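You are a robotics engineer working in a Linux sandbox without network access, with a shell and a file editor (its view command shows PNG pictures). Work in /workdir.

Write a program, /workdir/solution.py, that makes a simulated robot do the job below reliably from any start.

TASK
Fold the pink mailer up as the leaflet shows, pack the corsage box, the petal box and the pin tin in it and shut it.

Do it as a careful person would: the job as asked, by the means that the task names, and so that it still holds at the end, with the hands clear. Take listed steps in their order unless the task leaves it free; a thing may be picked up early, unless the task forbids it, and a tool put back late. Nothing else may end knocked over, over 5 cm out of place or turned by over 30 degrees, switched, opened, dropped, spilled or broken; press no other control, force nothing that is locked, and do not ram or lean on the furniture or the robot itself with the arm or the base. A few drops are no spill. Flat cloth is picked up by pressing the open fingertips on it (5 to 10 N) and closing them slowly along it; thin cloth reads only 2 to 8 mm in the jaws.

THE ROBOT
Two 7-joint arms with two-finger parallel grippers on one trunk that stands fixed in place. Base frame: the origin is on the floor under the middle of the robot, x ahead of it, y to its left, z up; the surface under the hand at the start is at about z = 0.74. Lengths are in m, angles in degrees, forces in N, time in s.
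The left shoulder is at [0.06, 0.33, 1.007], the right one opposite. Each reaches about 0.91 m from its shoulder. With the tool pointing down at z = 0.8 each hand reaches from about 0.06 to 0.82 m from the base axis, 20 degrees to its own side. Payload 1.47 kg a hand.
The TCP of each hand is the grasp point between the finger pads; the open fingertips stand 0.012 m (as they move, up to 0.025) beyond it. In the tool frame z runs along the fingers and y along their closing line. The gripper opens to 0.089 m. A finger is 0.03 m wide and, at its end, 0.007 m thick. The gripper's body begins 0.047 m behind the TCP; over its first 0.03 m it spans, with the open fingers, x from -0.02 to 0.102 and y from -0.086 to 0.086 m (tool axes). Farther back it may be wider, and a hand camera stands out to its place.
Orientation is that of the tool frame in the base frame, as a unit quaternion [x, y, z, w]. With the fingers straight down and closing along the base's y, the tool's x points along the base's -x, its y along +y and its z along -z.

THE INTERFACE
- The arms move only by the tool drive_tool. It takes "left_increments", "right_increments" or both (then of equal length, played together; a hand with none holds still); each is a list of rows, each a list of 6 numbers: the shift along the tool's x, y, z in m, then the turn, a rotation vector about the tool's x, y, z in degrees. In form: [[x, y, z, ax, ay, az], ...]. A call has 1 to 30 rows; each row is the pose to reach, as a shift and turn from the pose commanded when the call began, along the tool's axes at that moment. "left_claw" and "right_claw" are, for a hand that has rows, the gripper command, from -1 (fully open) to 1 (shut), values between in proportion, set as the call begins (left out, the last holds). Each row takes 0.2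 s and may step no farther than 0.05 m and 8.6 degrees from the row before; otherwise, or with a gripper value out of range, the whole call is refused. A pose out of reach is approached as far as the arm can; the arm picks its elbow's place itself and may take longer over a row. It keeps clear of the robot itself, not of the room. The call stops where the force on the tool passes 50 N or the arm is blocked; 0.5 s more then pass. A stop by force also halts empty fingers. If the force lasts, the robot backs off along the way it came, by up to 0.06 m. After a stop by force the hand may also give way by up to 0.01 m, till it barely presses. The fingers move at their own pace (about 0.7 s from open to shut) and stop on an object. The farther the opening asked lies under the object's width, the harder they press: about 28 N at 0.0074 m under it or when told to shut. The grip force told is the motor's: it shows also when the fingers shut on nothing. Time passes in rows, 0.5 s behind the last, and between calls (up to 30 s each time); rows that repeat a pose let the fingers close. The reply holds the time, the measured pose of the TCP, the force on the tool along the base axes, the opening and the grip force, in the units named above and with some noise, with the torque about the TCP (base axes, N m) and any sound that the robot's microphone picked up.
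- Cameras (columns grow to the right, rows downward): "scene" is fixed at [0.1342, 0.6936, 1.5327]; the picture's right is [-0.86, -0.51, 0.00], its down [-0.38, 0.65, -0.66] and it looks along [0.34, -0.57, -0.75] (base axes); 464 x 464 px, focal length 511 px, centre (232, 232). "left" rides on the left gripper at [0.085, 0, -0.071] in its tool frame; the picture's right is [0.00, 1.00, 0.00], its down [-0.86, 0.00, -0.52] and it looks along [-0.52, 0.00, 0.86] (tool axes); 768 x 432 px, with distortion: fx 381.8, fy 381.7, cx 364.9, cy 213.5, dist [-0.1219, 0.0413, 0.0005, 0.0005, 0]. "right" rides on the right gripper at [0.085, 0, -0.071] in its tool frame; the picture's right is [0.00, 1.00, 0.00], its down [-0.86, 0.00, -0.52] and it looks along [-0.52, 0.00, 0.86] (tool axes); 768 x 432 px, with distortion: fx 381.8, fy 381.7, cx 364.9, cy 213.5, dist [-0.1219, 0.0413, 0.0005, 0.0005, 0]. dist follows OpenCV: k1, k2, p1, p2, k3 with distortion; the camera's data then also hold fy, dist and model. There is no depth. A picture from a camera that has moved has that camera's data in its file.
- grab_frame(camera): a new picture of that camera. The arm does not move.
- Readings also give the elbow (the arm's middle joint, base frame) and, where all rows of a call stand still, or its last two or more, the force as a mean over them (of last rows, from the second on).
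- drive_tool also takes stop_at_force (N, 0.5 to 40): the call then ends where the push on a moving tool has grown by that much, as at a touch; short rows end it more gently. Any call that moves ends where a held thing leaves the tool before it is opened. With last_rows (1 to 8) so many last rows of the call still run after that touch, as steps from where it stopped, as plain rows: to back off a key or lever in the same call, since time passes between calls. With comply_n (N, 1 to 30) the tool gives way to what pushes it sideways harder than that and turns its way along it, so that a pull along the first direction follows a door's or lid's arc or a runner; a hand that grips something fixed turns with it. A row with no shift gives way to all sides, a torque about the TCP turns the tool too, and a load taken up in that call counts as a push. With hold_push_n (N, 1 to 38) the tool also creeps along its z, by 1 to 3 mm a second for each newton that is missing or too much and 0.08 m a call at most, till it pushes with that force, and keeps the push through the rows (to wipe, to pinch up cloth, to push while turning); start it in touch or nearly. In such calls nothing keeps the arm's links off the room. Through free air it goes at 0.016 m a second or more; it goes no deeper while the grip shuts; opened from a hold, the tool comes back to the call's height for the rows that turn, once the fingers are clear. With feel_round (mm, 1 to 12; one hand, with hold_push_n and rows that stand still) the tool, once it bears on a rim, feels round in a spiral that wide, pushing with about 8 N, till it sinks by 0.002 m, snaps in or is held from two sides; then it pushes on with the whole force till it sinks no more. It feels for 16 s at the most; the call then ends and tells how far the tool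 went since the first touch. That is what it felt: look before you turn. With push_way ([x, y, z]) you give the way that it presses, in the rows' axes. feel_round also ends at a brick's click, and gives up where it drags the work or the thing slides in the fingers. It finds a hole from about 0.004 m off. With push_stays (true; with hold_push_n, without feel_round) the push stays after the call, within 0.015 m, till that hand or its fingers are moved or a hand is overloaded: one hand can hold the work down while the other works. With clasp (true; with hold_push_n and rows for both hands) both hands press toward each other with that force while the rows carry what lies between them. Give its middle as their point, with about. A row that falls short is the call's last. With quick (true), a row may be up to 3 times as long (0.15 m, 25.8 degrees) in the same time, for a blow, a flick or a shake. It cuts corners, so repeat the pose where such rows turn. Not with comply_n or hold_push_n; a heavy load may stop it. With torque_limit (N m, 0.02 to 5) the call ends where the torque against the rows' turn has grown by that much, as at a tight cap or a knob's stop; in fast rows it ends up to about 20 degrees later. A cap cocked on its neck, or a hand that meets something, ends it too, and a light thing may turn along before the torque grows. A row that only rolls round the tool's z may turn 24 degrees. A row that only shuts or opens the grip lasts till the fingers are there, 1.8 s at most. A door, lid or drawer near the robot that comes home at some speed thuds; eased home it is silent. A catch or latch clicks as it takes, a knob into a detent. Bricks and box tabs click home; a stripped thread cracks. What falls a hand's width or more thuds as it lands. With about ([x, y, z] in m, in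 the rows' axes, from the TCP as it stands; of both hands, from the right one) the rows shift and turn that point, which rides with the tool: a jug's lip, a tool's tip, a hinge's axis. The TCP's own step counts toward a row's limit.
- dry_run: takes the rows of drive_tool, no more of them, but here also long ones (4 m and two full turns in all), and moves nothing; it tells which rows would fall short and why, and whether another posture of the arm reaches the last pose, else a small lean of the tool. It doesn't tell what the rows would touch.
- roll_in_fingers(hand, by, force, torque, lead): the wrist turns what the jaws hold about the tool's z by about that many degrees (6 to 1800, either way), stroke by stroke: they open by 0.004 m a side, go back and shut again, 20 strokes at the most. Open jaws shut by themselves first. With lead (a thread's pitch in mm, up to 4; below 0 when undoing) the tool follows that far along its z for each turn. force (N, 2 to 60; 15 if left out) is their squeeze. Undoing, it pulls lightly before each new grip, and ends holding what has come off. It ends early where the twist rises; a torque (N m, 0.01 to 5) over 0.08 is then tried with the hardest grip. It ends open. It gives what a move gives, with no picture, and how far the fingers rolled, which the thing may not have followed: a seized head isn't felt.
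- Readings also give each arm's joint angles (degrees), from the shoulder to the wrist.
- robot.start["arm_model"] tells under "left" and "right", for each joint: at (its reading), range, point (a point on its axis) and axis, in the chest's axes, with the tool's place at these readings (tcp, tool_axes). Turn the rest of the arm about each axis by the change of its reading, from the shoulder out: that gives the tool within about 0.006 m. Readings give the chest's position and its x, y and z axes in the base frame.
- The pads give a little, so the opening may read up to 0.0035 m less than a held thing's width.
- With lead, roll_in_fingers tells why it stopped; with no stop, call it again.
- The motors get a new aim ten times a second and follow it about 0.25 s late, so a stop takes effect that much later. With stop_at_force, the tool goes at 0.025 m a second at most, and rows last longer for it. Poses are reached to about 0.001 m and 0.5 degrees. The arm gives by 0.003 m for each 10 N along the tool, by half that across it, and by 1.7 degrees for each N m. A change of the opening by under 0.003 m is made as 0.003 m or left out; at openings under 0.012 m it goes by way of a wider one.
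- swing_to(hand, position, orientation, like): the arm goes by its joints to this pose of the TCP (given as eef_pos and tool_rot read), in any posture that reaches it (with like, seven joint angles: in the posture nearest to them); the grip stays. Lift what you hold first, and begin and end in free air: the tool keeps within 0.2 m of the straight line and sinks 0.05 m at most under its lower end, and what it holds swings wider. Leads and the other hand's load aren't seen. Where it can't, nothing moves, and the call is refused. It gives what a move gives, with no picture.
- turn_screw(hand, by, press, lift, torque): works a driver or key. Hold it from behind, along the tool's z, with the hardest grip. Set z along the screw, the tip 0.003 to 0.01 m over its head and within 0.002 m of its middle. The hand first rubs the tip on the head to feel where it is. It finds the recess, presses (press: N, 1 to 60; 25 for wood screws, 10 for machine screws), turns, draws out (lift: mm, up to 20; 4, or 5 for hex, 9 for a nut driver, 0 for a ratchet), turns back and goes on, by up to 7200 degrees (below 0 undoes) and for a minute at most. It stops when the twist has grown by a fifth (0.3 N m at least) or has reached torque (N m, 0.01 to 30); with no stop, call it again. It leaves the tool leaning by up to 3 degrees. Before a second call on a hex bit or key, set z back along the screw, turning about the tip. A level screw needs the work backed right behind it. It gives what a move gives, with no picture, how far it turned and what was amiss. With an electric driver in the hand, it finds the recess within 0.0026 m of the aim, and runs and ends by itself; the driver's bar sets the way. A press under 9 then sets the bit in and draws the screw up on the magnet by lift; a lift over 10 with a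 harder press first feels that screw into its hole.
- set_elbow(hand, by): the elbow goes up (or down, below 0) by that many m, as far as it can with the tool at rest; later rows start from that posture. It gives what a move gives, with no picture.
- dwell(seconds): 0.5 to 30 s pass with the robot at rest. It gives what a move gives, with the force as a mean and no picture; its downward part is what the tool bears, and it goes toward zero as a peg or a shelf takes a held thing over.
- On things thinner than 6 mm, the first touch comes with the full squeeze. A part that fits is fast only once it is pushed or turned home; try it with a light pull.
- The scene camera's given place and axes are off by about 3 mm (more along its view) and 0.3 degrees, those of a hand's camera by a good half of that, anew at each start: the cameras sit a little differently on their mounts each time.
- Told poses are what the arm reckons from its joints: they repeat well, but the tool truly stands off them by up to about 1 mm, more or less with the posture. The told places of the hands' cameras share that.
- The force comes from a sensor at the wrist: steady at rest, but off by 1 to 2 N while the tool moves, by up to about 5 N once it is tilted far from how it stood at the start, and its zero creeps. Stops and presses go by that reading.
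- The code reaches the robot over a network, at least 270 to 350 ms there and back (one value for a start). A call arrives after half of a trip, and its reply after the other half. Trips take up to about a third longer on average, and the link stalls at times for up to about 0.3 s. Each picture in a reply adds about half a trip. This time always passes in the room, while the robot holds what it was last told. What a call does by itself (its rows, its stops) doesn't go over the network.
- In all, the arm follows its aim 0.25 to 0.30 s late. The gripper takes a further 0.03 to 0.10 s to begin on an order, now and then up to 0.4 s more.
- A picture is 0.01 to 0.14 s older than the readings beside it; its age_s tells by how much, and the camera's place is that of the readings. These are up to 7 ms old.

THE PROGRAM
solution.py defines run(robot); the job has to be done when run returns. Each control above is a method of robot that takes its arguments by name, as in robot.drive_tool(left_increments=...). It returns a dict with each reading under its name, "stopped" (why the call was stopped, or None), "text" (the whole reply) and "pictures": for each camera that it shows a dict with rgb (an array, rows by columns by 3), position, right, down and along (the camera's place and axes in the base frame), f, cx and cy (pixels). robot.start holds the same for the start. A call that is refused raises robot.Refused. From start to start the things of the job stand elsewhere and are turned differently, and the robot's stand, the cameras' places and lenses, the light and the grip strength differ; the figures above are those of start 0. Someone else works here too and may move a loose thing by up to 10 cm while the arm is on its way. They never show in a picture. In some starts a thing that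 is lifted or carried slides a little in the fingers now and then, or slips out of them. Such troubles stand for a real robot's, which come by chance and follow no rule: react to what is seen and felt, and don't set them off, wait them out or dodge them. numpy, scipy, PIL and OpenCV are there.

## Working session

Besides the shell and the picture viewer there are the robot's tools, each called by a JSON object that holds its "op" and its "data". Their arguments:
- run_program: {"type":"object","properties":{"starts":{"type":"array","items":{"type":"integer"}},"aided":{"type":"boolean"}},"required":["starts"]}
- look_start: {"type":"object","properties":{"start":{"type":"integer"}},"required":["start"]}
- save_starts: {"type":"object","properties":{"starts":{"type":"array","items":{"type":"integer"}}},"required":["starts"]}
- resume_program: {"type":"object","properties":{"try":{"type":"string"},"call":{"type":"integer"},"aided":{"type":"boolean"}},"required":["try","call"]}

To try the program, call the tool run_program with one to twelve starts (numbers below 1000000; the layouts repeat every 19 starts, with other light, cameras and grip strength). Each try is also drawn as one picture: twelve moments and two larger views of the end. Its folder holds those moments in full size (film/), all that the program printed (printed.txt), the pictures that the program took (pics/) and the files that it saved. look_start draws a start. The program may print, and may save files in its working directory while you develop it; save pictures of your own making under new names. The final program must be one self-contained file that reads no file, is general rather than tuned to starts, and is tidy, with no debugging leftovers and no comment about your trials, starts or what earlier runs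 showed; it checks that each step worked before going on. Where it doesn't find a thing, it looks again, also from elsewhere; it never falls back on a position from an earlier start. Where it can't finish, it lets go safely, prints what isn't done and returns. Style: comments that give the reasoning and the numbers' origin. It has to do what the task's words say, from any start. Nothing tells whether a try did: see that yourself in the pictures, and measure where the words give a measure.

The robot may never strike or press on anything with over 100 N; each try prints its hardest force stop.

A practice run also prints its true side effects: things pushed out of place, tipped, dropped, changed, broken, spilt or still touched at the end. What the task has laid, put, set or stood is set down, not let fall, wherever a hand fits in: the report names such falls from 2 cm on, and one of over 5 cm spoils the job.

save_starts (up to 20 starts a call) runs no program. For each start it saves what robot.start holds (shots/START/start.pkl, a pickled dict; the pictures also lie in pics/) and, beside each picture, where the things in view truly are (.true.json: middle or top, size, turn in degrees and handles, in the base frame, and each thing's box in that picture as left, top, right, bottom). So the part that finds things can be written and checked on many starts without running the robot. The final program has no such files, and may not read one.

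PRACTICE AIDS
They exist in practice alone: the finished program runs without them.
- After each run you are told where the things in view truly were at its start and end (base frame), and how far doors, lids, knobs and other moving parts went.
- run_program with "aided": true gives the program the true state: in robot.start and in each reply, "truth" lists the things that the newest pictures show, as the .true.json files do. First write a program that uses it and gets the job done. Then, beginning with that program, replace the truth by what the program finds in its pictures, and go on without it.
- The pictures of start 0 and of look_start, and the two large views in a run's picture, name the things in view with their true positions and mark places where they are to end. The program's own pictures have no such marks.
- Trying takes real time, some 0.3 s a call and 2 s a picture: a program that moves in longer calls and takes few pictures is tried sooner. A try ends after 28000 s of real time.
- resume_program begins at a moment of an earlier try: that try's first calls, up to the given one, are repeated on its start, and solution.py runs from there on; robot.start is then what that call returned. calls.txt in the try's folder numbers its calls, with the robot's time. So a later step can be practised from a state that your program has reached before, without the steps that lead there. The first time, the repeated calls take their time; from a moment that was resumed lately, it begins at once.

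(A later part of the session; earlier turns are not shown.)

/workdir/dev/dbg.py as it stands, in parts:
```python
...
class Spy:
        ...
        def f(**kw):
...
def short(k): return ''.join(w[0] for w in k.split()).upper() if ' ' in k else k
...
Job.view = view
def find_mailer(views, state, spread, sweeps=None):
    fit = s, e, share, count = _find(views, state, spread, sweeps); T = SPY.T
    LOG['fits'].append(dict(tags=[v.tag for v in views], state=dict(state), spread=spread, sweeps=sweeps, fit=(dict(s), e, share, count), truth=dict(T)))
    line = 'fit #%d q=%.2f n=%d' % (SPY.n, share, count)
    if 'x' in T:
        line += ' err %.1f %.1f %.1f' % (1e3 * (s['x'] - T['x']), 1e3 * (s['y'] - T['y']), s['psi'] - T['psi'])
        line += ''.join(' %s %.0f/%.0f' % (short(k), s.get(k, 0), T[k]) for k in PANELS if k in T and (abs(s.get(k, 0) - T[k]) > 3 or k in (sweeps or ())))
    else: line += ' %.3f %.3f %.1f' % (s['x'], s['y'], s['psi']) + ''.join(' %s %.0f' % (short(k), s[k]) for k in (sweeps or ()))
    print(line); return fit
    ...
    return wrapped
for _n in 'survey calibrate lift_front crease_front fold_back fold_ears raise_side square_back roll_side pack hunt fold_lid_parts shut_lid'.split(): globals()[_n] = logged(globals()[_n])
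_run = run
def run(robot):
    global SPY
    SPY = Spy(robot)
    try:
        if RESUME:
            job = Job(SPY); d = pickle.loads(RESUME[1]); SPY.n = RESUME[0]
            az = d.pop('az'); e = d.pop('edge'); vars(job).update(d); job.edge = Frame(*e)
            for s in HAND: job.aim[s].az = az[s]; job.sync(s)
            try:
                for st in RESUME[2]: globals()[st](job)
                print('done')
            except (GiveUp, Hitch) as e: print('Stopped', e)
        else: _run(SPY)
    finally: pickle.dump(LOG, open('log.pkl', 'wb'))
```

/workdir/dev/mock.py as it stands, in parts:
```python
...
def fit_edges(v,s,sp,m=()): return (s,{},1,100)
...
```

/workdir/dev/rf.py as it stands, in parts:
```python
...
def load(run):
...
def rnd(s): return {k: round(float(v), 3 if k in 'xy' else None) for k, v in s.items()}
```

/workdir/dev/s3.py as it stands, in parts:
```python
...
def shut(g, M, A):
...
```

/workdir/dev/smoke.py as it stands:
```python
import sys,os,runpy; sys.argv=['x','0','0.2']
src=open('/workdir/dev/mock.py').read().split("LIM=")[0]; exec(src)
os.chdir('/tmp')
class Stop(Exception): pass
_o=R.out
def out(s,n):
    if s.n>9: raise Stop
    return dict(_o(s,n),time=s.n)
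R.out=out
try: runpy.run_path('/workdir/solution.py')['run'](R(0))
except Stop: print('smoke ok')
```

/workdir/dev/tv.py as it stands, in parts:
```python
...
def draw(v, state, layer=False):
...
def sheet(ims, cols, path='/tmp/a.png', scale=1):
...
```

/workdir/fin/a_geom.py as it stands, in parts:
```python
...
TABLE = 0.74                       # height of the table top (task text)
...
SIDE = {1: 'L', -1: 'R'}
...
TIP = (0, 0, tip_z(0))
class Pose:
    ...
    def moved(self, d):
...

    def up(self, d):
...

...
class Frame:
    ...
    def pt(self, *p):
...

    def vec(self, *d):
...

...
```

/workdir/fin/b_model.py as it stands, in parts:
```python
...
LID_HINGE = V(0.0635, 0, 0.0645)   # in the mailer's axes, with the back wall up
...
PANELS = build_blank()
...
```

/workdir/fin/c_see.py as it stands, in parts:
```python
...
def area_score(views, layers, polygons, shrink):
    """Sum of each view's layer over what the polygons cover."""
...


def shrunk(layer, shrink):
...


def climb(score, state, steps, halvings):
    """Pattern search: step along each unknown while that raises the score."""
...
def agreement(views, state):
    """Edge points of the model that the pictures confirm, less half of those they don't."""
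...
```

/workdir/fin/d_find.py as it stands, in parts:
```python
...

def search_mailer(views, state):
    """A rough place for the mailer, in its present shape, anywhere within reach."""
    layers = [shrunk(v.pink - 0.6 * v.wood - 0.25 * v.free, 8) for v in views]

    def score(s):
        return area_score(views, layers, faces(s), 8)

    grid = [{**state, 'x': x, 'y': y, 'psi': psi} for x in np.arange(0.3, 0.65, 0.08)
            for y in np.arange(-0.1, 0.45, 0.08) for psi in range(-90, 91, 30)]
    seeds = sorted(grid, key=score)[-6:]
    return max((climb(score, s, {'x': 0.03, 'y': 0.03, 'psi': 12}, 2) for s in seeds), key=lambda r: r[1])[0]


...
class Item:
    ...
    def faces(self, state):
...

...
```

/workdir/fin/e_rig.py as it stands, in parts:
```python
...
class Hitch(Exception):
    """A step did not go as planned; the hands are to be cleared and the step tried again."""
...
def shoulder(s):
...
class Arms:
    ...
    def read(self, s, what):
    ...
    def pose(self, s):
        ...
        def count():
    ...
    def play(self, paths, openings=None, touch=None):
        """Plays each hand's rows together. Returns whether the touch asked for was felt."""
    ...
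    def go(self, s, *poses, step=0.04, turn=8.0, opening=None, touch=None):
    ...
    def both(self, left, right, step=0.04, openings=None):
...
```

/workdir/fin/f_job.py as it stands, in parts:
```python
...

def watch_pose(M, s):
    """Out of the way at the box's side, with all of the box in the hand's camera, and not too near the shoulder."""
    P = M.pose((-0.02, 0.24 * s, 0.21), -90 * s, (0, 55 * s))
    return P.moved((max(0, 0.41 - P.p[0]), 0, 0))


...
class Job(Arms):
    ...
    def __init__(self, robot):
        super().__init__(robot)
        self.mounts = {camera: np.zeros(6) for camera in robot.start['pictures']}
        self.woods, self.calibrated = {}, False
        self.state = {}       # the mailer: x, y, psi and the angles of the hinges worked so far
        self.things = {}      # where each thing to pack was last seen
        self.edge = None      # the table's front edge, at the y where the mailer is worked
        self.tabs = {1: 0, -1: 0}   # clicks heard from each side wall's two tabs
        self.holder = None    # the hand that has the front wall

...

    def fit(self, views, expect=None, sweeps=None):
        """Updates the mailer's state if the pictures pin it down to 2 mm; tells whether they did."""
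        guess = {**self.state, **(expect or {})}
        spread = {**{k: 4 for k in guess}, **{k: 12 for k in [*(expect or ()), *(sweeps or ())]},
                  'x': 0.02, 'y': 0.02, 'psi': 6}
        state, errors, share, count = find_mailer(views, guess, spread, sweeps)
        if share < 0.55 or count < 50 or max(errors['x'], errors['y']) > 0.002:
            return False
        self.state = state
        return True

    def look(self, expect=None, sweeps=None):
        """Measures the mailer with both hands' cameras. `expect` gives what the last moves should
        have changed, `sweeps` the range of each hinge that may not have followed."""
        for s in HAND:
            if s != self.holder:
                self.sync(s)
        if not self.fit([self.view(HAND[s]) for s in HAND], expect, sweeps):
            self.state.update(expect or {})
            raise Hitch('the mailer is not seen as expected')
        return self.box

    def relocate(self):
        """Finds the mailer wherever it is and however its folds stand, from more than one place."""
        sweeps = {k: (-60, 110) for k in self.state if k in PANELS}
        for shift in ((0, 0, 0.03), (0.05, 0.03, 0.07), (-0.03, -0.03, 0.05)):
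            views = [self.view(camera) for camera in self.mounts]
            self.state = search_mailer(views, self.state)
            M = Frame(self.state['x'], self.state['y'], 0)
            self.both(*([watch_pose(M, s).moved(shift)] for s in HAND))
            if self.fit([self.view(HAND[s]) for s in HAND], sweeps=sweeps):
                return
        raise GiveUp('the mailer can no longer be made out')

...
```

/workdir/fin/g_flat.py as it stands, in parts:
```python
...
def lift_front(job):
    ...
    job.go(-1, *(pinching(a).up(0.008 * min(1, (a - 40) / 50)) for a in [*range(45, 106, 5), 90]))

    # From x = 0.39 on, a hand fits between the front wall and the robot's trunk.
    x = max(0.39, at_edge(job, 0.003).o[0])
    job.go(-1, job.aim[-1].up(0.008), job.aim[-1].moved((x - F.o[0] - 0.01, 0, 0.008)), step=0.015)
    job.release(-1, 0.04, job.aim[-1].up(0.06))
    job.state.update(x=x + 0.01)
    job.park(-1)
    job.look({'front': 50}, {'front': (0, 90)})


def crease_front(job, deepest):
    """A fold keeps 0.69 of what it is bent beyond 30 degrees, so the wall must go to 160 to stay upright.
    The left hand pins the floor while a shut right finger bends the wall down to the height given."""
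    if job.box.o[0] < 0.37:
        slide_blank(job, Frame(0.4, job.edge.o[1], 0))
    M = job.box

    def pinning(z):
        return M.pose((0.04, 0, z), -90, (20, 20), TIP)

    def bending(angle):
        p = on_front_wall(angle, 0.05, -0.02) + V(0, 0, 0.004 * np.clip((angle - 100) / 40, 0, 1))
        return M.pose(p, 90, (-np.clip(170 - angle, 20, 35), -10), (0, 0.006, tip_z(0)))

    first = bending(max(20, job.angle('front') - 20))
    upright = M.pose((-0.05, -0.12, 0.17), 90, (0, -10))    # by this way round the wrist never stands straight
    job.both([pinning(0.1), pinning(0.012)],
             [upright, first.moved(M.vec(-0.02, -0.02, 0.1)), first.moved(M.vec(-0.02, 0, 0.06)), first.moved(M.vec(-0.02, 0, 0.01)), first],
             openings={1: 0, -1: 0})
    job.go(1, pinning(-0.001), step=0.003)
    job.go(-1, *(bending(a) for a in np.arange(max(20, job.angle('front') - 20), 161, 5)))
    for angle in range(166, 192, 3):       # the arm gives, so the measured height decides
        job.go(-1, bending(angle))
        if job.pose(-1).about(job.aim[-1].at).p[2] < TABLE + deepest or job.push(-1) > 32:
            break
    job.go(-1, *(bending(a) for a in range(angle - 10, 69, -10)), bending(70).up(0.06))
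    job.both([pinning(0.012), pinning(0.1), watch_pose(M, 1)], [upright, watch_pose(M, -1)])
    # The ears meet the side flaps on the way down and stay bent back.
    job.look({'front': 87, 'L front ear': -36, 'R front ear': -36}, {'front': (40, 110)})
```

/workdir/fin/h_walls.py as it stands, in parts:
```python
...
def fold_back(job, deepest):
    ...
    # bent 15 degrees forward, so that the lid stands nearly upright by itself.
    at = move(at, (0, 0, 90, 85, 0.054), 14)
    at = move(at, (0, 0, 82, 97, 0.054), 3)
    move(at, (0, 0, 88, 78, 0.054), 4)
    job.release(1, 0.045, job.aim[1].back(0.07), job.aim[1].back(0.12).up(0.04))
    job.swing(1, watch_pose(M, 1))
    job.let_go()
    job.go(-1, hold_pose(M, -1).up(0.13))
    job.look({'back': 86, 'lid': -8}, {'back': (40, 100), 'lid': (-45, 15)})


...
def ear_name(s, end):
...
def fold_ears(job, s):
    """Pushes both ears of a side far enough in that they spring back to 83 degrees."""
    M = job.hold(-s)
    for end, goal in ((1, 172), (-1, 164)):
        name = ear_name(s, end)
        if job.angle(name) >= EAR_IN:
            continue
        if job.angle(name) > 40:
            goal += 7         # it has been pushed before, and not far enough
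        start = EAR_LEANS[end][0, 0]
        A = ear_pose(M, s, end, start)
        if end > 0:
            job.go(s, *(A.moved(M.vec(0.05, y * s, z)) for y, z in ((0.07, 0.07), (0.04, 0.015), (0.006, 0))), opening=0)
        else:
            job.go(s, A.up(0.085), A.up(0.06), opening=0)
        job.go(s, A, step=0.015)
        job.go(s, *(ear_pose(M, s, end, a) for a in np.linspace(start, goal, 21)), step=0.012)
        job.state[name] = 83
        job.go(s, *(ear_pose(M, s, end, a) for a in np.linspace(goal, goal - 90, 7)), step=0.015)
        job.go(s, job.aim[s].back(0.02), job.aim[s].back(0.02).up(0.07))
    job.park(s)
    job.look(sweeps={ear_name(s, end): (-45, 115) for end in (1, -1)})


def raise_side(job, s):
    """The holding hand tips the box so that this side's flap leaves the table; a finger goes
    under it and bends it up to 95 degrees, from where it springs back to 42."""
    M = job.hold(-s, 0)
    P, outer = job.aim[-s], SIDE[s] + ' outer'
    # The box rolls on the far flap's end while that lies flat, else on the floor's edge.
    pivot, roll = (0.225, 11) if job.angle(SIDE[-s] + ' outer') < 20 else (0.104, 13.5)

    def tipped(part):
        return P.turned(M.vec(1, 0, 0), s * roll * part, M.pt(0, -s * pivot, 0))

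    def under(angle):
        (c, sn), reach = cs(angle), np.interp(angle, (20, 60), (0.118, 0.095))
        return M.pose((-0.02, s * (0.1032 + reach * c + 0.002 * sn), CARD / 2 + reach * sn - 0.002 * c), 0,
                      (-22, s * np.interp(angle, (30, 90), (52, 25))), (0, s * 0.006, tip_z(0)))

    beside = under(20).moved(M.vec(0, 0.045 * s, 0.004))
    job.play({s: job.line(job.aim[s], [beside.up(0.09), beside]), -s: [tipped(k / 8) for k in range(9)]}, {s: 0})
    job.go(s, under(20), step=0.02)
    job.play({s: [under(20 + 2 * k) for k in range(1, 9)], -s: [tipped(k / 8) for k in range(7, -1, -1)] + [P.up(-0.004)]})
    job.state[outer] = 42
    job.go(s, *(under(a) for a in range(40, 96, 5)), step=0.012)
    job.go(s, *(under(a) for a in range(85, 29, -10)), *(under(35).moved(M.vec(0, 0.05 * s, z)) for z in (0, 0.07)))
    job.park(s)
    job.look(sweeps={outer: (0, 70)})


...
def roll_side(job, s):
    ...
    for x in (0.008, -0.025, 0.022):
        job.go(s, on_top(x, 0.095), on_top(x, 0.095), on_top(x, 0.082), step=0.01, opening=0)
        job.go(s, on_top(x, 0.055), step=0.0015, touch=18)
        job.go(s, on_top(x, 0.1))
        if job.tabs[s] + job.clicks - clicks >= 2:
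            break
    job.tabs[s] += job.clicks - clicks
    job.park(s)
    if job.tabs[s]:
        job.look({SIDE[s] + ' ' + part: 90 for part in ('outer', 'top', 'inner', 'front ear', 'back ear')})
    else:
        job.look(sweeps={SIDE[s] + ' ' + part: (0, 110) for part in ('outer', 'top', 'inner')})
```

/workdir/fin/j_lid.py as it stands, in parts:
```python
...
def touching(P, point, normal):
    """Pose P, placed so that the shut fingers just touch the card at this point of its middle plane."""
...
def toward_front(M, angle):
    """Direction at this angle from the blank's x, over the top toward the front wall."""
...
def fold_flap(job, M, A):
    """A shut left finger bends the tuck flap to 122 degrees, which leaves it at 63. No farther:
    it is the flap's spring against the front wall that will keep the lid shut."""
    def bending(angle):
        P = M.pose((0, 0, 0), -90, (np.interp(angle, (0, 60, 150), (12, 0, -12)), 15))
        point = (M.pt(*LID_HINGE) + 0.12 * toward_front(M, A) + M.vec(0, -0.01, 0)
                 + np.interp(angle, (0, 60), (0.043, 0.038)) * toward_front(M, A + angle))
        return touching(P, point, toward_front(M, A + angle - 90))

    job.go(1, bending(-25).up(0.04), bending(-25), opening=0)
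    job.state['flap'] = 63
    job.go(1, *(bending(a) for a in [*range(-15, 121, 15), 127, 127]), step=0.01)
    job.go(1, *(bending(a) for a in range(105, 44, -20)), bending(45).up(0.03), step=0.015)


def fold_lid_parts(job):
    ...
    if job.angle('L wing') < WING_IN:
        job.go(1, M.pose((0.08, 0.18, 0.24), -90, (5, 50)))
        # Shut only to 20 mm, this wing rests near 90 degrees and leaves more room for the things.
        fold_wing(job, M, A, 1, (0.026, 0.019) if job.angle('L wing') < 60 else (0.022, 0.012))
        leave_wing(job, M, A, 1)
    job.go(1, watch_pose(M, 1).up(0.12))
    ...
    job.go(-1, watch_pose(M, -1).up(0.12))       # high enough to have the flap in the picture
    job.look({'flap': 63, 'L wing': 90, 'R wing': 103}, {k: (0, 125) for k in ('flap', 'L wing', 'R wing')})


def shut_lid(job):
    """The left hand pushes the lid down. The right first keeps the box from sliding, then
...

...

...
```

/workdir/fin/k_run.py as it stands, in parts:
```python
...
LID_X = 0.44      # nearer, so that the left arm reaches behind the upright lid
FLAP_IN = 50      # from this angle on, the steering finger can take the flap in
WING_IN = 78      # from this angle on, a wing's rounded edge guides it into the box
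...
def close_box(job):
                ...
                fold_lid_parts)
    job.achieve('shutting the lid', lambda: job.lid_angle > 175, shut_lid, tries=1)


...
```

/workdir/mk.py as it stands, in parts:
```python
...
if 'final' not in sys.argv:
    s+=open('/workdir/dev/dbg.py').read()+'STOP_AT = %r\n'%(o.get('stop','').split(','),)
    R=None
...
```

View /tmp/a.png

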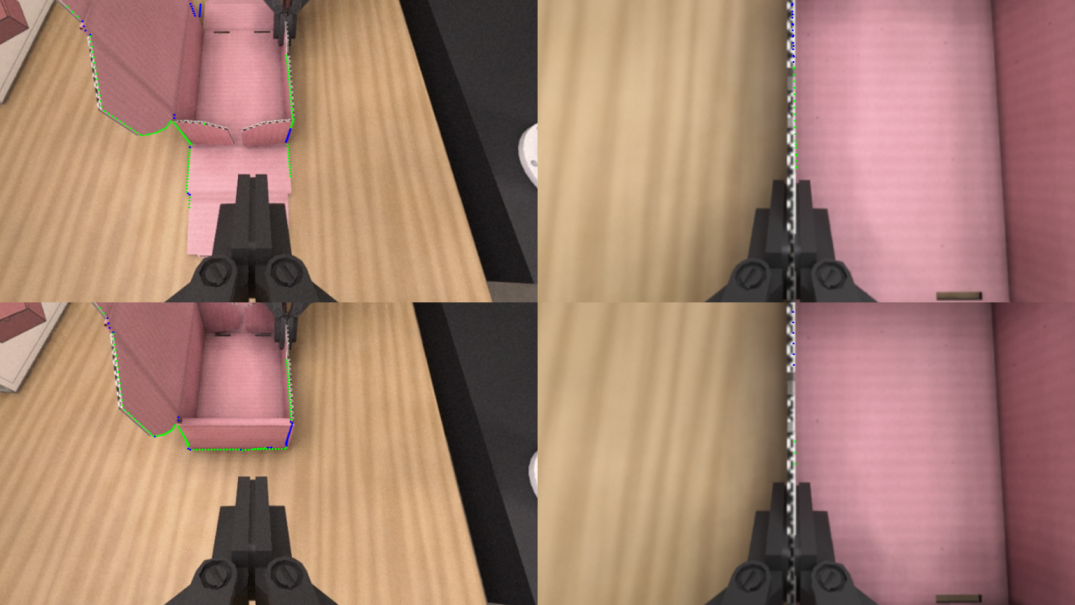

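```bash
cd /workdir && python - <<'EOF'
import re
def sub(p, a, b, n=1):
    s=open(p).read(); assert s.count(a)>=1, (p,a); s=s.replace(a,b); open(p,'w').write(s)
p='fin/d_find.py'; s=open(p).read()
a=s.index("def find_mailer"); b=s.index("def search_mailer")
s=s[:a]+'''def sweep(low, high, *hinges):
    """For each hinge, the angles at which to try it."""
    return [[{name: angle} for angle in range(low, high, 4)] for name in hinges]


def find_mailer(views, state, spread, sweeps=()):
    """Fits the model from the expected state, and again after a search on areas that reaches
    much farther. The alternatives in each of the `sweeps` are then tried, so that a fold
    that failed is seen as it is. Returns state, errors, share that agrees, count."""
    layers = [shrunk(v.pink - 0.6 * v.wood - 0.25 * v.free, 4) for v in views]
    steps = {k: 0.04 if k in ('x', 'y') else 12 for k, d in spread.items() if k in ('x', 'y', 'psi') or d > 6}
    rough, _ = climb(lambda s: area_score(views, layers, faces(s), 4), state, steps, 3)
    fit = max((fit_edges(views, s, spread) for s in (state, rough)), key=lambda f: agreement(views, f[0]))
    state = fit[0]
    for changes in sweeps:
        state = max([state] + [{**state, **change} for change in changes], key=lambda s: agreement(views, s))
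    if state is not fit[0]:
        fit = max(fit, fit_edges(views, state, spread), key=lambda f: agreement(views, f[0]))
    return fit


'''+s[b:]
open(p,'w').write(s)
p='fin/f_job.py'
sub(p,'''def watch_pose(M, s):
    """Out of the way at the box's side, with all of the box in the hand's camera, and not too near the shoulder."""
    P = M.pose((-0.02, 0.24 * s, 0.21), -90 * s, (0, 55 * s))''','''def watch_pose(M, s, lean=55):
    """Out of the way at the box's side, with the box in the hand's camera, and not too near the shoulder."""
    P = M.pose((-0.02, 0.24 * s, 0.21), -90 * s, (0, lean * s))''')
sub(p,"        self.holder = None    # the hand","        self.locked = set()   # the hinges that those tabs hold at 90 degrees\n        self.holder = None    # the hand")
sub(p,"def fit(self, views, expect=None, sweeps=None):","def fit(self, views, expect=None, sweeps=()):")
sub(p,'''        spread = {**{k: 4 for k in guess}, **{k: 12 for k in [*(expect or ()), *(sweeps or ())]},
                  'x': 0.02, 'y': 0.02, 'psi': 6}''','''        unsure = [*(expect or ()), *(k for changes in sweeps for k in changes[0])]
        spread = {**{k: 4 for k in guess if k not in self.locked}, **dict.fromkeys(unsure, 12), 'x': 0.02, 'y': 0.02, 'psi': 6}''')
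sub(p,"def look(self, expect=None, sweeps=None):","def look(self, expect=None, sweeps=()):")
sub(p,"`sweeps` the range of each hinge that may not have followed.","`sweeps` what else may have come of them.")
sub(p,"sweeps = {k: (-60, 110) for k in self.state if k in PANELS}","sweeps = sweep(-60, 110, *(k for k in PANELS if k in self.state and k not in self.locked))")
p='fin/g_flat.py'
sub(p,"{'front': (0, 90)}","sweep(0, 90, 'front')"); sub(p,"{'front': (40, 110)}","sweep(40, 110, 'front')")
p='fin/h_walls.py'
sub(p,"{'back': (40, 100), 'lid': (-45, 15)}","sweep(40, 100, 'back') + sweep(-45, 15, 'lid')")
sub(p,"{ear_name(s, end): (-45, 115) for end in (1, -1)}","sweep(-45, 115, ear_name(s, 1), ear_name(s, -1))")
sub(p,"{outer: (0, 70)}","sweep(0, 70, outer)")
sub(p,'''    if job.tabs[s]:
        job.look({SIDE[s] + ' ' + part: 90 for part in ('outer', 'top', 'inner', 'front ear', 'back ear')})
    else:
        job.look(sweeps={SIDE[s] + ' ' + part: (0, 110) for part in ('outer', 'top', 'inner')})''','''    wall = [SIDE[s] + ' ' + part for part in ('outer', 'top', 'inner')]
    if job.tabs[s]:
        job.locked.update([*wall, ear_name(s, 1), ear_name(s, -1)], ['front', 'back'] if job.tabs[-s] else [])
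        job.state.update(dict.fromkeys(job.locked, 90))
    job.look(sweeps=() if job.tabs[s] else sweep(0, 110, *wall))''')
p='fin/j_lid.py'
sub(p,"job.look({'flap': 63, 'L wing': 90, 'R wing': 103}, {k: (0, 125) for k in ('flap', 'L wing', 'R wing')})","job.look({'flap': 79, 'L wing': 90, 'R wing': 103}, sweep(0, 125, 'flap', 'L wing', 'R wing'))")
sub(p,'''bends the tuck flap to 122 degrees, which leaves it at 63. No farther:
    it is the flap's spring against the front wall that will keep the lid shut."""''','''bends the tuck flap to 150 degrees, which leaves it at 79. Farther, and it would not
    spring against the front wall to keep the lid shut; less, and steering it in would push the box away."""''')
sub(p,'''    job.state['flap'] = 63
    job.go(1, *(bending(a) for a in [*range(-15, 121, 15), 127, 127]), step=0.01)
    job.go(1, *(bending(a) for a in range(105, 44, -20)), bending(45).up(0.03), step=0.015)''','''    job.go(1, *(bending(a) for a in range(-15, 121, 15)), step=0.01)
    job.state['flap'] = 79
    job.go(1, *(bending(a) for a in (135, 142, 149, 155, 155)), step=0.005)
    job.go(1, *(bending(a) for a in range(140, 59, -20)), bending(60).up(0.03), step=0.015)''')
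s=open(p).read(); a=s.index('def shut_lid')
s=s[:a]+'''def on_lid(M, angle):
    """The shut left fingers on the lid's outer face, 0.092 m from its hinge."""
    P = M.pose((0, 0, 0), 0, (np.interp(angle, (85, 150), (14, 0)), np.interp(angle, (110, 170), (50, 25))))
    point = M.pt(*LID_HINGE) + 0.092 * toward_front(M, angle) + M.vec(0, np.interp(angle, (105, 144), (0.03, -0.005)), 0)
    return touching(P, point, toward_front(M, angle - 90))


def from_front(M, point, normal):
    """The shut right fingers on something that faces the robot."""
    return touching(M.pose((0, 0, 0), 90, (-25, -48)), point, normal)


def tuck_flap(job):
    """The left hand pushes the lid down. The right first keeps the box from sliding, then steers the flap
    in: at 152 degrees of the lid, its end is level with the front wall and clears it from 102 on."""
    M, A = job.box, job.lid_angle

    def on_wall(z):
        return M.pose((-0.037, -0.091, z), 0, (0, -65), TIP)

    def steering(lid, flap):
        hinge = M.pt(*LID_HINGE) + 0.12 * toward_front(M, lid) + M.vec(0, -0.028, 0)
        down = toward_front(M, lid + flap)
        reach = min(0.04, (hinge[2] - TABLE - 0.086) / -down[2])       # the fingertip stays above the front wall
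        return from_front(M, hinge + reach * down, toward_front(M, lid + flap - 90))

    if A < 125:
        job.go(-1, on_wall(0.09).moved(M.vec(0, -0.08, 0.04)), on_wall(0.085), opening=0)
        job.go(-1, on_wall(0.06), step=0.002, touch=4)
        job.go(-1, job.aim[-1].up(-0.006), step=0.003)
    behind = 0.025 * toward_front(M, A - 90)
    job.go(1, on_lid(M, A).moved(behind + M.vec(0.01, 0.13, 0.02)), on_lid(M, A).moved(behind), opening=0)
    job.state['lid'] = 45
    if job.go(1, *(on_lid(M, a) for a in np.linspace(min(A, 140), 144, 16)), step=0.01, touch=12):
        raise Hitch('a wing catches on the wall')
    first = steering(144, 55).moved(M.vec(-0.02, 0, 0.01))
    job.go(-1, job.aim[-1].moved(M.vec(0, -0.02, 0.02)), first.moved(M.vec(0, -0.09, 0)), first, step=0.03, opening=0)
    job.go(-1, *(steering(144, a) for a in range(60, 111, 10)), step=0.005)
    angles = np.linspace(144, 158, 8)
    job.play({1: [on_lid(M, a) for a in angles], -1: [steering(a, np.interp(a, (150, 158), (110, 106))) for a in angles]})
    job.go(-1, job.aim[-1].moved(M.vec(-0.03, -0.01, 0.01)), job.aim[-1].moved(M.vec(-0.04, -0.03, 0)), step=0.02)


def shut_lid(job):
    """Only friction keeps the lid shut. So while the left hand presses it home, the right pushes the front
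    wall snug against the flap, and the left then lifts off too slowly for the lid to gather speed."""
    M = job.box
    wall = from_front(M, M.pt(-0.0615, -0.045, 0.052), M.vec(-1, 0, 0))
    if job.lid_angle < 160:
        tuck_flap(job)
    else:
        job.both([on_lid(M, 160).moved(M.vec(0, 0.1, 0.04)), on_lid(M, 160).up(0.01)],
                 [wall.moved(M.vec(-0.04, -0.1, 0.05))], openings={1: 0, -1: 0})
    job.go(1, *(on_lid(M, a) for a in range(162, 191, 4)), step=0.003, touch=12)
    down = job.aim[1]
    # A flap that went outside of the front wall stops the lid 7 mm short.
    if down.p[2] < on_lid(M, 177.5).p[2]:
        job.both([down.up(-0.004)], [wall.moved(M.vec(-0.02, 0, 0))], step=0.015)
        job.go(-1, wall.moved(M.vec(0.012, 0, 0)), step=0.002, touch=3)
        job.go(-1, job.aim[-1].moved(M.vec(-0.025, -0.02, 0.02)), step=0.01)
    job.go(1, down.up(0.008), step=0.001)
    job.both([down.up(0.08), watch_pose(M, 1, 70)], [watch_pose(M, -1, 70)], step=0.03)
    inside = [{'lid': a, 'flap': 179 - a} for a in range(70, 93, 2)]
    outside = [{'lid': a, 'flap': f} for a in range(35, 70, 5) for f in range(40, 91, 10)]
    job.look({'lid': 90, 'flap': 89}, [inside + outside])
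'''
open(p,'w').write(s)
p='fin/k_run.py'
sub(p,"FLAP_IN = 50 ","FLAP_IN = 70 ")
sub(p,"job.lid_angle > 175, shut_lid, tries=1)","job.lid_angle > 177, shut_lid, tries=1)")
p='dev/dbg.py'
sub(p,"def find_mailer(views, state, spread, sweeps=None):\n","def find_mailer(views, state, spread, sweeps=()):\n    sw = [k for c in sweeps for k in c[0]]\n")
sub(p,"k in (sweeps or ())","k in sw")
sub(p,"vars(job).update(d);","vars(job).update(d); job.locked |= {k for k in PANELS if all(job.tabs.values()) and k not in ('floor', 'lid', 'flap', 'L wing', 'R wing')}; job.state.update(dict.fromkeys(job.locked, 90));")
sub(p,"fold_lid_parts shut_lid'","fold_lid_parts shut_lid tuck_flap'")
EOF
python mk.py resume=046_start0:261:close_box && python dev/smoke.py | tail -1
```

```text
1748 lines
smoke ok
```

{"op": "resume_program", "data": {"try": "046_start0", "call": 261, "aided": true}}

```text
start 0: the program ran to its end; ended at 679 s after 54 calls; force stops 0; side effects: none; picture: runs/049_start0/film.png
truly, at the start (base frame, m): pink mailer middle [0.419, 0.2, 0.741], turned -79.0 degrees; corsage box middle [0.517, -0.177, 0.756], turned -90.0 degrees; pink mailer inside top [0.423, 0.201, 0.743], turned -79.0 degrees; petal box middle [0.432, -0.177, 0.755], turned -90.0 degrees; pin tin middle [0.347, -0.177, 0.754], turned -90.0 degrees; order board middle [0.432, -0.177, 0.743], turned -90.0 degrees; pink mailer front wall middle [0.328, 0.183, 0.741], turned to 0.0 degrees (shut 90.0, open 0.0); pink mailer back wall middle [0.511, 0.217, 0.741], turned to -0.0 degrees (shut 90.0, open 0.0); pink mailer left outer wall middle [0.394, 0.333, 0.741], turned to 0.0 degrees (shut 90.0, open 0.0); pink mailer left front ear middle [0.306, 0.309, 0.741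], turned to -0.0 degrees (shut 90.0, open 0.0); pink mailer right outer wall middle [0.444, 0.067, 0.741], turned to 0.0 degrees (shut 90.0, open 0.0); pink mailer left back ear middle [0.486, 0.342, 0.741], turned to 0.0 degrees (shut 90.0, open 0.0); pink mailer left wall top middle [0.388, 0.367, 0.741], turned to 0.0 degrees (shut 90.0, open 0.0); pink mailer right front ear middle [0.352, 0.058, 0.741], turned to -0.0 degrees (shut 90.0, open 0.0); pink mailer right back ear middle [0.533, 0.092, 0.741], turned to 0.0 degrees (shut 90.0, open 0.0); pink mailer right wall top middle [0.45, 0.033, 0.741], turned to 0.0 degrees (shut 90.0, open 0.0)
truly, at the end (base frame, m): pink mailer left wall top middle [0.429, 0.31, 0.805], turned to 89.7 degrees (shut 90.0, open 0.0); pink mailer right wall top middle [0.451, 0.111, 0.805], turned to 87.9 degrees (shut 90.0, open 0.0); pink mailer left outer wall middle [0.429, 0.314, 0.773], turned to 89.6 degrees (shut 90.0, open 0.0); pink mailer left lid wing middle [0.431, 0.303, 0.779], turned to 89.1 degrees (shut 90.0, open 0.0); pink mailer left inner wall middle [0.429, 0.307, 0.774], turned to 89.6 degrees (shut 90.0, open 0.0); pink mailer right outer wall middle [0.451, 0.108, 0.773], turned to 89.6 degrees (shut 90.0, open 0.0); pink mailer right inner wall middle [0.45, 0.115, 0.774], turned to 91.4 degrees (shut 90.0, open 0.0); pink mailer right lid wing middle [0.45, 0.125, 0.779], turned to 103.2 degrees (shut 90.0, open 0.0); order board middle [0.432, -0.177, 0.743], turned -90.0 degrees; pink mailer lid middle [0.441, 0.211, 0.802], turned to 91.5 degrees (shut 90.0, open 0.0); pink mailer front wall middle [0.379, 0.204, 0.773], turned to 89.7 degrees (shut 90.0, open 0.0); pink mailer tuck flap middle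 [0.382, 0.204, 0.772], turned to 88.1 degrees (shut 90.0, open 0.0); pink mailer back wall middle [0.501, 0.217, 0.773], turned to 90.7 degrees (shut 90.0, open 0.0)
truly, parts that move: pink mailer front wall turns from 90 (shut) to 0 (open) degrees: 0 at the start, 0 to 89.7 on the way, 89.7 at the end; pink mailer back wall turns from 90 (shut) to 0 (open) degrees: -0 at the start, -0 to 91.2 on the way, 90.7 at the end; pink mailer left outer wall turns from 90 (shut) to 0 (open) degrees: 0 at the start, 0 to 89.6 on the way, 89.6 at the end; pink mailer left front ear turns from 90 (shut) to 0 (open) degrees: -0 at the start, -0 to 89.5 on the way, 89.5 at the end; pink mailer right outer wall turns from 90 (shut) to 0 (open) degrees: 0 at the start, 0 to 90.4 on the way, 89.6 at the end; pink mailer left back ear turns from 90 (shut) to 0 (open) degrees: 0 at the start, 0 to 89.5 on the way, 89.5 at the end; pink mailer left wall top turns from 90 (shut) to 0 (open) degrees: 0 at the start, 0 to 89.8 on the way, 89.7 at the end; pink mailer right front ear turns from 90 (shut) to 0 (open) degrees: -0 at the start, -0 to 90 on the way, 89.5 at the end
== fold_lid_parts #261 t=0
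fit #265 q=0.92 n=293 err -2.1 -0.5 0.1
fit #298 q=0.93 n=489 err -1.2 -0.1 0.0 flap 82/78 LW 90/84 RW 104/104
== shut_lid #298 t=622
== tuck_flap #298 t=622
fit #315 q=0.91 n=382 err -1.1 -0.4 0.6 lid 85/92 flap 90/88
Stopped shutting the lid did not work
```

```bash
cd /workdir && cat > tr.sh <<'EOF'
#!/bin/bash
# tr.sh RUN FROM TO [q]
awk -v a=$2 -v b=$3 '/^#/{n=substr($1,2)+0} n>=a&&n<=b' runs/$1/trace.txt | if [ -z "$4" ]; then sed -E 's/\| q .*//; s/ (LFE|LBE|RFE|RBE|LO|RO|LT|RT|LI|RI)=(8[5-9]|9[0-5])//g'; else sed -E 's/\| [^|]*\| q/| q/'; fi | cut -c1-200
EOF
chmod +x tr.sh; ./tr.sh 049_start0 303 315; cat > /tmp/t.py <<'EOF'
exec(open('/workdir/dev/rf.py').read())
L = load('049_start0'); f = L['fits'][-1]; vs = [L['get'](t) for t in f['tags']]
s0=f['fit'][0]; print(rnd(s0), f['fit'][1])
for lid in range(76,95,2): s={**s0,'lid':lid,'flap':179-lid}; print(lid, round(agreement(vs,s)), end=' | ')
ims=[draw(v,s)[:300,170:600] for s in (s0,{**s0,'lid':91.5,'flap':88}) for v in vs]
cv2.imwrite('/tmp/a.png', cv2.resize(np.vstack([np.hstack(ims[:2]),np.hstack(ims[2:])]),None,fx=1.4,fy=1.4))
EOF
python /tmp/t.py
```

```text
#303 t=645 tuck_flap:1568 | l [-3, 9, 149] F[1, 1, 3] w0.0 | r [-36, -113, 83] F[-1, 0, 10] w0.0 | RW=103 LW=88 flap=78 lid=51 back=90 front=90 
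#304 t=650 tuck_flap:1571 | l [1, 9, 149] F[0, 0, 3] w0.0 | r [-101, -45, 158] F[-1, 0, 0] w0.0 | RW=103 LW=88 flap=78 lid=49 back=91 front=90 
#305 t=654 tuck_flap:1572 | l [-1, 8, 149] F[0, 0, 2] w0.0 | r [-65, -47, 114] F[-1, 0, 1] w0.0 | RW=103 LW=88 flap=113 lid=50 back=91 front=90 
#306 t=656 tuck_flap:1574 | l [-17, 5, 129] F[2, -1, 3] w0.0 | r [-72, -45, 102] F[-2, 0, 0] w0.0 | RW=103 LW=88 flap=106 lid=65 back=91 front=90 
#307 t=658 tuck_flap:1575 | l [-16, 6, 129] F[0, 1, 2] w0.0 | r [-113, -72, 102] F[0, 0, 0] w0.0 | RW=103 LW=88 flap=104 lid=65 back=91 front=90 
#308 t=663 shut_lid:1588 | l [-25, 4, 86] F[0, 0, 5] w0.0 | r [-112, -72, 102] F[0, 0, 0] w0.0 | RW=103 LW=89 flap=88 lid=91 back=91 front=89 
#309 t=665 shut_lid:1592 | l [-25, 4, 85] F[-4, -1, 14] w0.0 | r [-103, -60, 66] F[0, 0, 0] w0.0 | RW=103 LW=89 flap=88 lid=92 back=91 front=89 
#310 t=669 shut_lid:1593 | l [-25, 3, 86] F[0, 0, 5] w0.0 | r [-83, -62, 66] F[0, 0, 0] w0.0 | RW=103 LW=89 flap=88 lid=92 back=91 front=90 
#311 t=670 shut_lid:1594 | l [-25, 3, 86] F[0, 1, 4] w0.0 | r [-109, -80, 87] F[0, 0, 0] w0.0 | RW=103 LW=89 flap=88 lid=92 back=91 front=90 
#312 t=674 shut_lid:1595 | l [-25, 3, 97] F[0, 0, 1] w0.0 | r [-109, -80, 87] F[0, 0, 0] w0.0 | RW=103 LW=89 flap=88 lid=92 back=91 front=90 
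#313 t=678 shut_lid:1596 | l [-1, 235, 213] F[-1, 0, 2] w0.0 | r [-35, -244, 210] F[0, 0, 0] w0.0 | RW=103 LW=89 flap=88 lid=92 back=91 front=90 
{'x': 0.439, 'y': 0.211, 'psi': 7, 'front': 90, 'L front ear': 90, 'R front ear': 90, 'back': 90, 'L wing': 90, 'lid': 85, 'L back ear': 90, 'R back ear': 90, 'R outer': 90, 'L outer': 90, 'L top': 90, 'L inner': 90, 'R top': 90, 'R inner': 90, 'R wing': 104, 'flap': 90} {'x': np.float64(0.00023683261194699972), 'y': np.float64(0.000612102252691436), 'psi': np.float64(0.1981547910381846), 'L wing': np.float64(4.0), 'lid': np.float64(0.6025782170125048), 'R wing': np.float64(4.0), 'flap': np.float64(0.8799452619590324)}
76 217 | 78 229 | 80 262 | 82 290 | 84 325 | 86 352 | 88 366 | 90 346 | 92 322 | 94 307 | 
```

View /tmp/a.png

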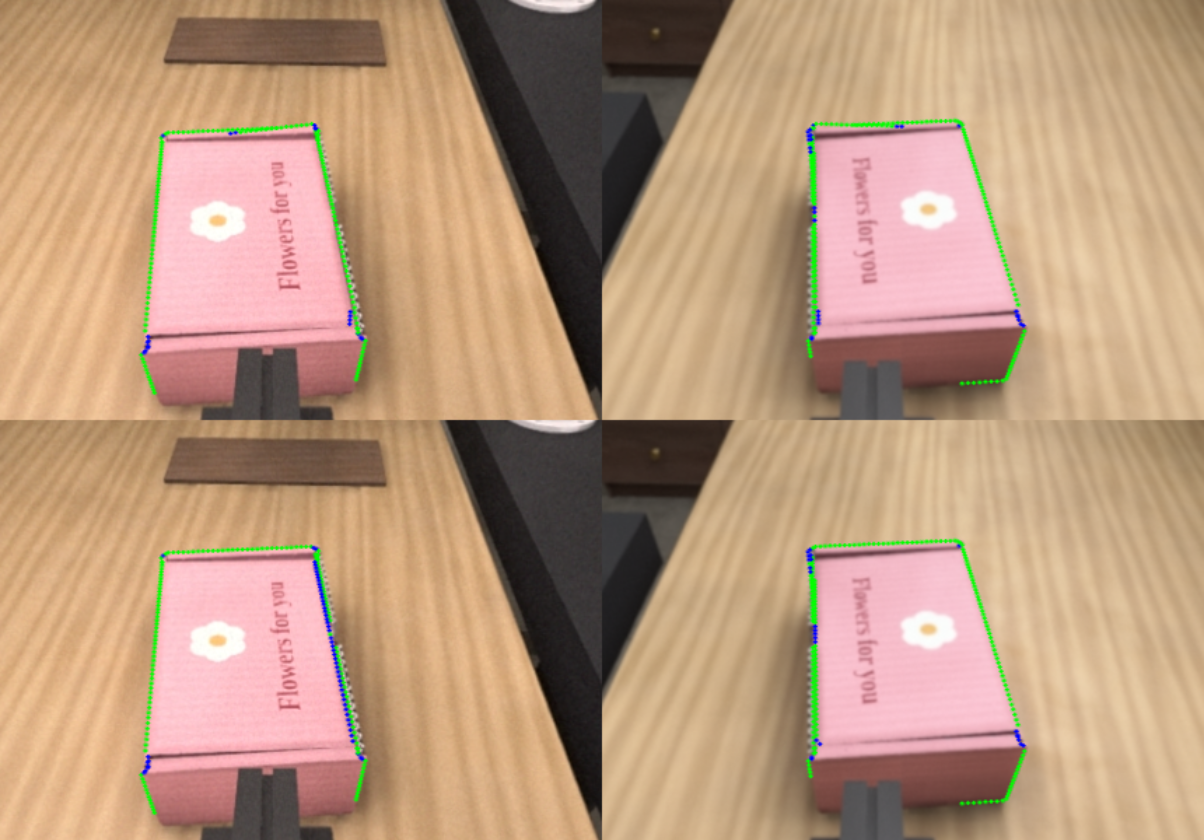

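```bash
cd /workdir && grep "== " runs/046_start0/printed.txt | tail -5; python - <<'EOF'
def sub(p, a, b, n=1):
    s=open(p).read(); assert s.count(a)>=1, (p,a); s=s.replace(a,b); open(p,'w').write(s)
p='fin/j_lid.py'
sub(p,"""    job.both([down.up(0.08), watch_pose(M, 1, 70)], [watch_pose(M, -1, 70)], step=0.03)
""","""
    # With its camera underneath, the left hand looks level along the lid, where any gap stands out.
    level = M.pose((0, 0.2, 0.12), 90, (0, 38))
    job.both([down.up(0.08), level.up(0.06), level], [watch_pose(M, -1, 70)], step=0.03)
""")
EOF
python mk.py resume=046_start0:349:close_box && python dev/smoke.py | tail -1
```

```text
== fold_lid_parts #299 t=622
== shut_lid #333 t=691
== shut_lid #349 t=745
== shut_lid #359 t=778
== shut_lid #369 t=812
1751 lines
smoke ok
```

{"op": "resume_program", "data": {"try": "046_start0", "call": 349, "aided": true}}

```text
start 0: the program ran to its end; ended at 774 s after 9 calls; force stops 0; side effects: none; picture: runs/050_start0/film.png
truly, at the start (base frame, m): pink mailer middle [0.419, 0.2, 0.741], turned -79.0 degrees; corsage box middle [0.517, -0.177, 0.756], turned -90.0 degrees; pink mailer inside top [0.423, 0.201, 0.743], turned -79.0 degrees; petal box middle [0.432, -0.177, 0.755], turned -90.0 degrees; pin tin middle [0.347, -0.177, 0.754], turned -90.0 degrees; order board middle [0.432, -0.177, 0.743], turned -90.0 degrees; pink mailer front wall middle [0.328, 0.183, 0.741], turned to 0.0 degrees (shut 90.0, open 0.0); pink mailer back wall middle [0.511, 0.217, 0.741], turned to -0.0 degrees (shut 90.0, open 0.0); pink mailer left outer wall middle [0.394, 0.333, 0.741], turned to 0.0 degrees (shut 90.0, open 0.0); pink mailer left front ear middle [0.306, 0.309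, 0.741], turned to -0.0 degrees (shut 90.0, open 0.0); pink mailer right outer wall middle [0.444, 0.067, 0.741], turned to 0.0 degrees (shut 90.0, open 0.0); pink mailer left back ear middle [0.486, 0.342, 0.741], turned to 0.0 degrees (shut 90.0, open 0.0); pink mailer left wall top middle [0.388, 0.367, 0.741], turned to 0.0 degrees (shut 90.0, open 0.0); pink mailer right front ear middle [0.352, 0.058, 0.741], turned to -0.0 degrees (shut 90.0, open 0.0); pink mailer right back ear middle [0.533, 0.092, 0.741], turned to 0.0 degrees (shut 90.0, open 0.0); pink mailer right wall top middle [0.45, 0.033, 0.741], turned to 0.0 degrees (shut 90.0, open 0.0)
truly, at the end (base frame, m): pink mailer middle [0.437, 0.235, 0.741], turned -83.0 degrees; pink mailer left wall top middle [0.424, 0.334, 0.805], turned to 89.7 degrees (shut 90.0, open 0.0); pink mailer left outer wall middle [0.424, 0.338, 0.773], turned to 89.6 degrees (shut 90.0, open 0.0); pink mailer left inner wall middle [0.425, 0.33, 0.774], turned to 89.7 degrees (shut 90.0, open 0.0); pink mailer left lid wing middle [0.426, 0.324, 0.779], turned to 95.0 degrees (shut 90.0, open 0.0); pink mailer right wall top middle [0.449, 0.135, 0.805], turned to 87.9 degrees (shut 90.0, open 0.0); pink mailer lid middle [0.438, 0.235, 0.802], turned to 91.5 degrees (shut 90.0, open 0.0); pink mailer right outer wall middle [0.45, 0.132, 0.773], turned to 89.6 degrees (shut 90.0, open 0.0); pink mailer tuck flap middle [0.379, 0.227, 0.772], turned to 88.1 degrees (shut 90.0, open 0.0); pink mailer front wall middle [0.376, 0.227, 0.773], turned to 89.7 degrees (shut 90.0, open 0.0); pink mailer back wall middle [0.497, 0.242, 0.773], turned to 90.7 degrees (shut 90.0, open 0.0); pink mailer right lid wing middle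 [0.448, 0.149, 0.779], turned to 103.1 degrees (shut 90.0, open 0.0); order board middle [0.432, -0.177, 0.743], turned -90.0 degrees
truly, parts that move: pink mailer front wall turns from 90 (shut) to 0 (open) degrees: 0 at the start, 0 to 89.7 on the way, 89.7 at the end; pink mailer back wall turns from 90 (shut) to 0 (open) degrees: -0 at the start, -0 to 90.8 on the way, 90.7 at the end; pink mailer left outer wall turns from 90 (shut) to 0 (open) degrees: 0 at the start, 0 to 89.6 on the way, 89.6 at the end; pink mailer left front ear turns from 90 (shut) to 0 (open) degrees: -0 at the start, -0 to -0 on the way, -0 at the end; pink mailer right outer wall turns from 90 (shut) to 0 (open) degrees: 0 at the start, 0 to 89.6 on the way, 89.6 at the end; pink mailer left back ear turns from 90 (shut) to 0 (open) degrees: 0 at the start, 0 to 0 on the way, 0 at the end; pink mailer left wall top turns from 90 (shut) to 0 (open) degrees: 0 at the start, 0 to 89.7 on the way, 89.7 at the end; pink mailer right front ear turns from 90 (shut) to 0 (open) degrees: -0 at the start, -0 to 89.5 on the way, 89.5 at the end
== shut_lid #349 t=0
fit #358 q=0.93 n=333 err -1.2 0.5 0.5 lid 90/92 flap 89/88 RW 123/103
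done
```

```bash
cd /workdir; cat > /tmp/t.py <<'EOF'
exec(open('/workdir/dev/rf.py').read())
L = load('050_start0'); f = L['fits'][-1]; vs = [L['get'](t) for t in f['tags']]
s0=f['fit'][0]
for lid in range(80,95,2): s={**s0,'lid':lid,'flap':179-lid}; print(lid, [round(agreement([v],s)) for v in vs], end=' | ')
sheet([draw(v,s0) for v in vs],2,scale=0.8)
EOF
python /tmp/t.py; echo; ./tr.sh 046_start8 40 52 q; ./tr.sh 046_start8 46 50 | head; ls runs/046_start8/film
```

```text
80 [81, 158] | 82 [81, 169] | 84 [79, 182] | 86 [80, 194] | 88 [86, 186] | 90 [122, 180] | 92 [103, 171] | 94 [103, 147] | 
#40 t=68 clear:886 | l [19, 103, 250] F[-1, 0, 0] w12.0 | r [-146, -70, 73] F[0, 0, 0] w42.0 | q [59, -44, -61, 126, -25, 93, -36] [61, 32, 28, 110, -79, 49, 48] ey-147
   >> right hand out of reach, approached as far as the arm can: row 1 (row 1: the arm would meet the other arm; short by 0.013 m and 0.0 degrees)
#44 t=73 relocate:834 | l [52, 208, 242] F[0, 0, -2] w12.0 | r [21, -204, 203] F[0, 0, 0] w42.0 | q [68, -71, -80, 105, -24, 99, -80] [-38, 37, 82, 137, -64, 3, 3] ey-398
#45 t=75 relocate:834 | l [52, 208, 242] F[0, 0, -2] w12.0 | r [20, -204, 204] F[0, 0, 0] w42.0 | q [68, -71, -80, 105, -24, 99, -80] [-38, 22, 97, 140, 46, -1, -86] ey-352 SET_ELBOW
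   >> right hand out of reach, approached as far as the arm can: row 1
#46 t=77 relocate:834 | l [61, 239, 240] F[0, 1, -2] w12.0 | r [69, -242, 240] F[0, 0, 0] w42.0 | q [71, -79, -82, 96, -22, 103, -91] [-53, 30, 100, 136, 44, 16, -92] ey-411
#49 t=80 lift_front:1031 | l [61, 239, 239] F[0, 0, -2] w12.0 | r [69, -241, 240] F[0, 0, 0] w42.0 | q [71, -79, -82, 96, -23, 103, -91] [-52, 39, 97, 138, 18, 11, -73] ey-439
   >> the right forearm leant on something, up to 14 N
   >> stopped in row 1 (right hand): the arm was blocked (forearm on something outside); the commanded pose is now the measured one
#50 t=81 clear:881 | l [61, 239, 239] F[0, 0, -2] w24.0 | r [69, -241, 240] F[0, 0, 0] w42.0 | q [71, -79, -82, 96, -23, 103, -91] [-52, 39, 97, 138, 18, 11, -73] ey-439
   >> the right forearm leant on something, up to 10 N
#51 t=82 clear:881 | l [61, 239, 239] F[0, 0, -2] w24.0 | r [68, -241, 239] F[0, 0, 0] w54.0 | q [71, -79, -82, 96, -23, 103, -91] [-51, 39, 97, 138, 18, 11, -73] ey-439
   >> the right forearm leant on something, up to 8 N
#52 t=84 clear:886 | l [61, 239, 240] F[0, 0, -2] w24.0 | r [70, -242, 239] F[0, 0, 0] w54.0 | q [71, -79, -82, 96, -23, 103, -91] [-60, 13, 102, 132, 68, 29, -107] ey-353 SET_ELBOW
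   >> right hand out of reach, approached as far as the arm can: row 1
   >> the right forearm leant on something, up to 7 N
#46 t=77 relocate:834 | l [61, 239, 240] F[0, 1, -2] w12.0 | r [69, -242, 240] F[0, 0, 0] w42.0 |  
#49 t=80 lift_front:1031 | l [61, 239, 239] F[0, 0, -2] w12.0 | r [69, -241, 240] F[0, 0, 0] w42.0 |  
   >> the right forearm leant on something, up to 14 N
   >> stopped in row 1 (right hand): the arm was blocked (forearm on something outside); the commanded pose is now the measured one
#50 t=81 clear:881 | l [61, 239, 239] F[0, 0, -2] w24.0 | r [69, -241, 240] F[0, 0, 0] w42.0 |  
   >> the right forearm leant on something, up to 10 N
00_0s.png
01_9s.png
02_20s.png
03_40s.png
04_57s.png
05_68s.png
06_75s.png
07_87s.png
08_95s.png
09_112s.png
10_121s.png
11_135s.png
```

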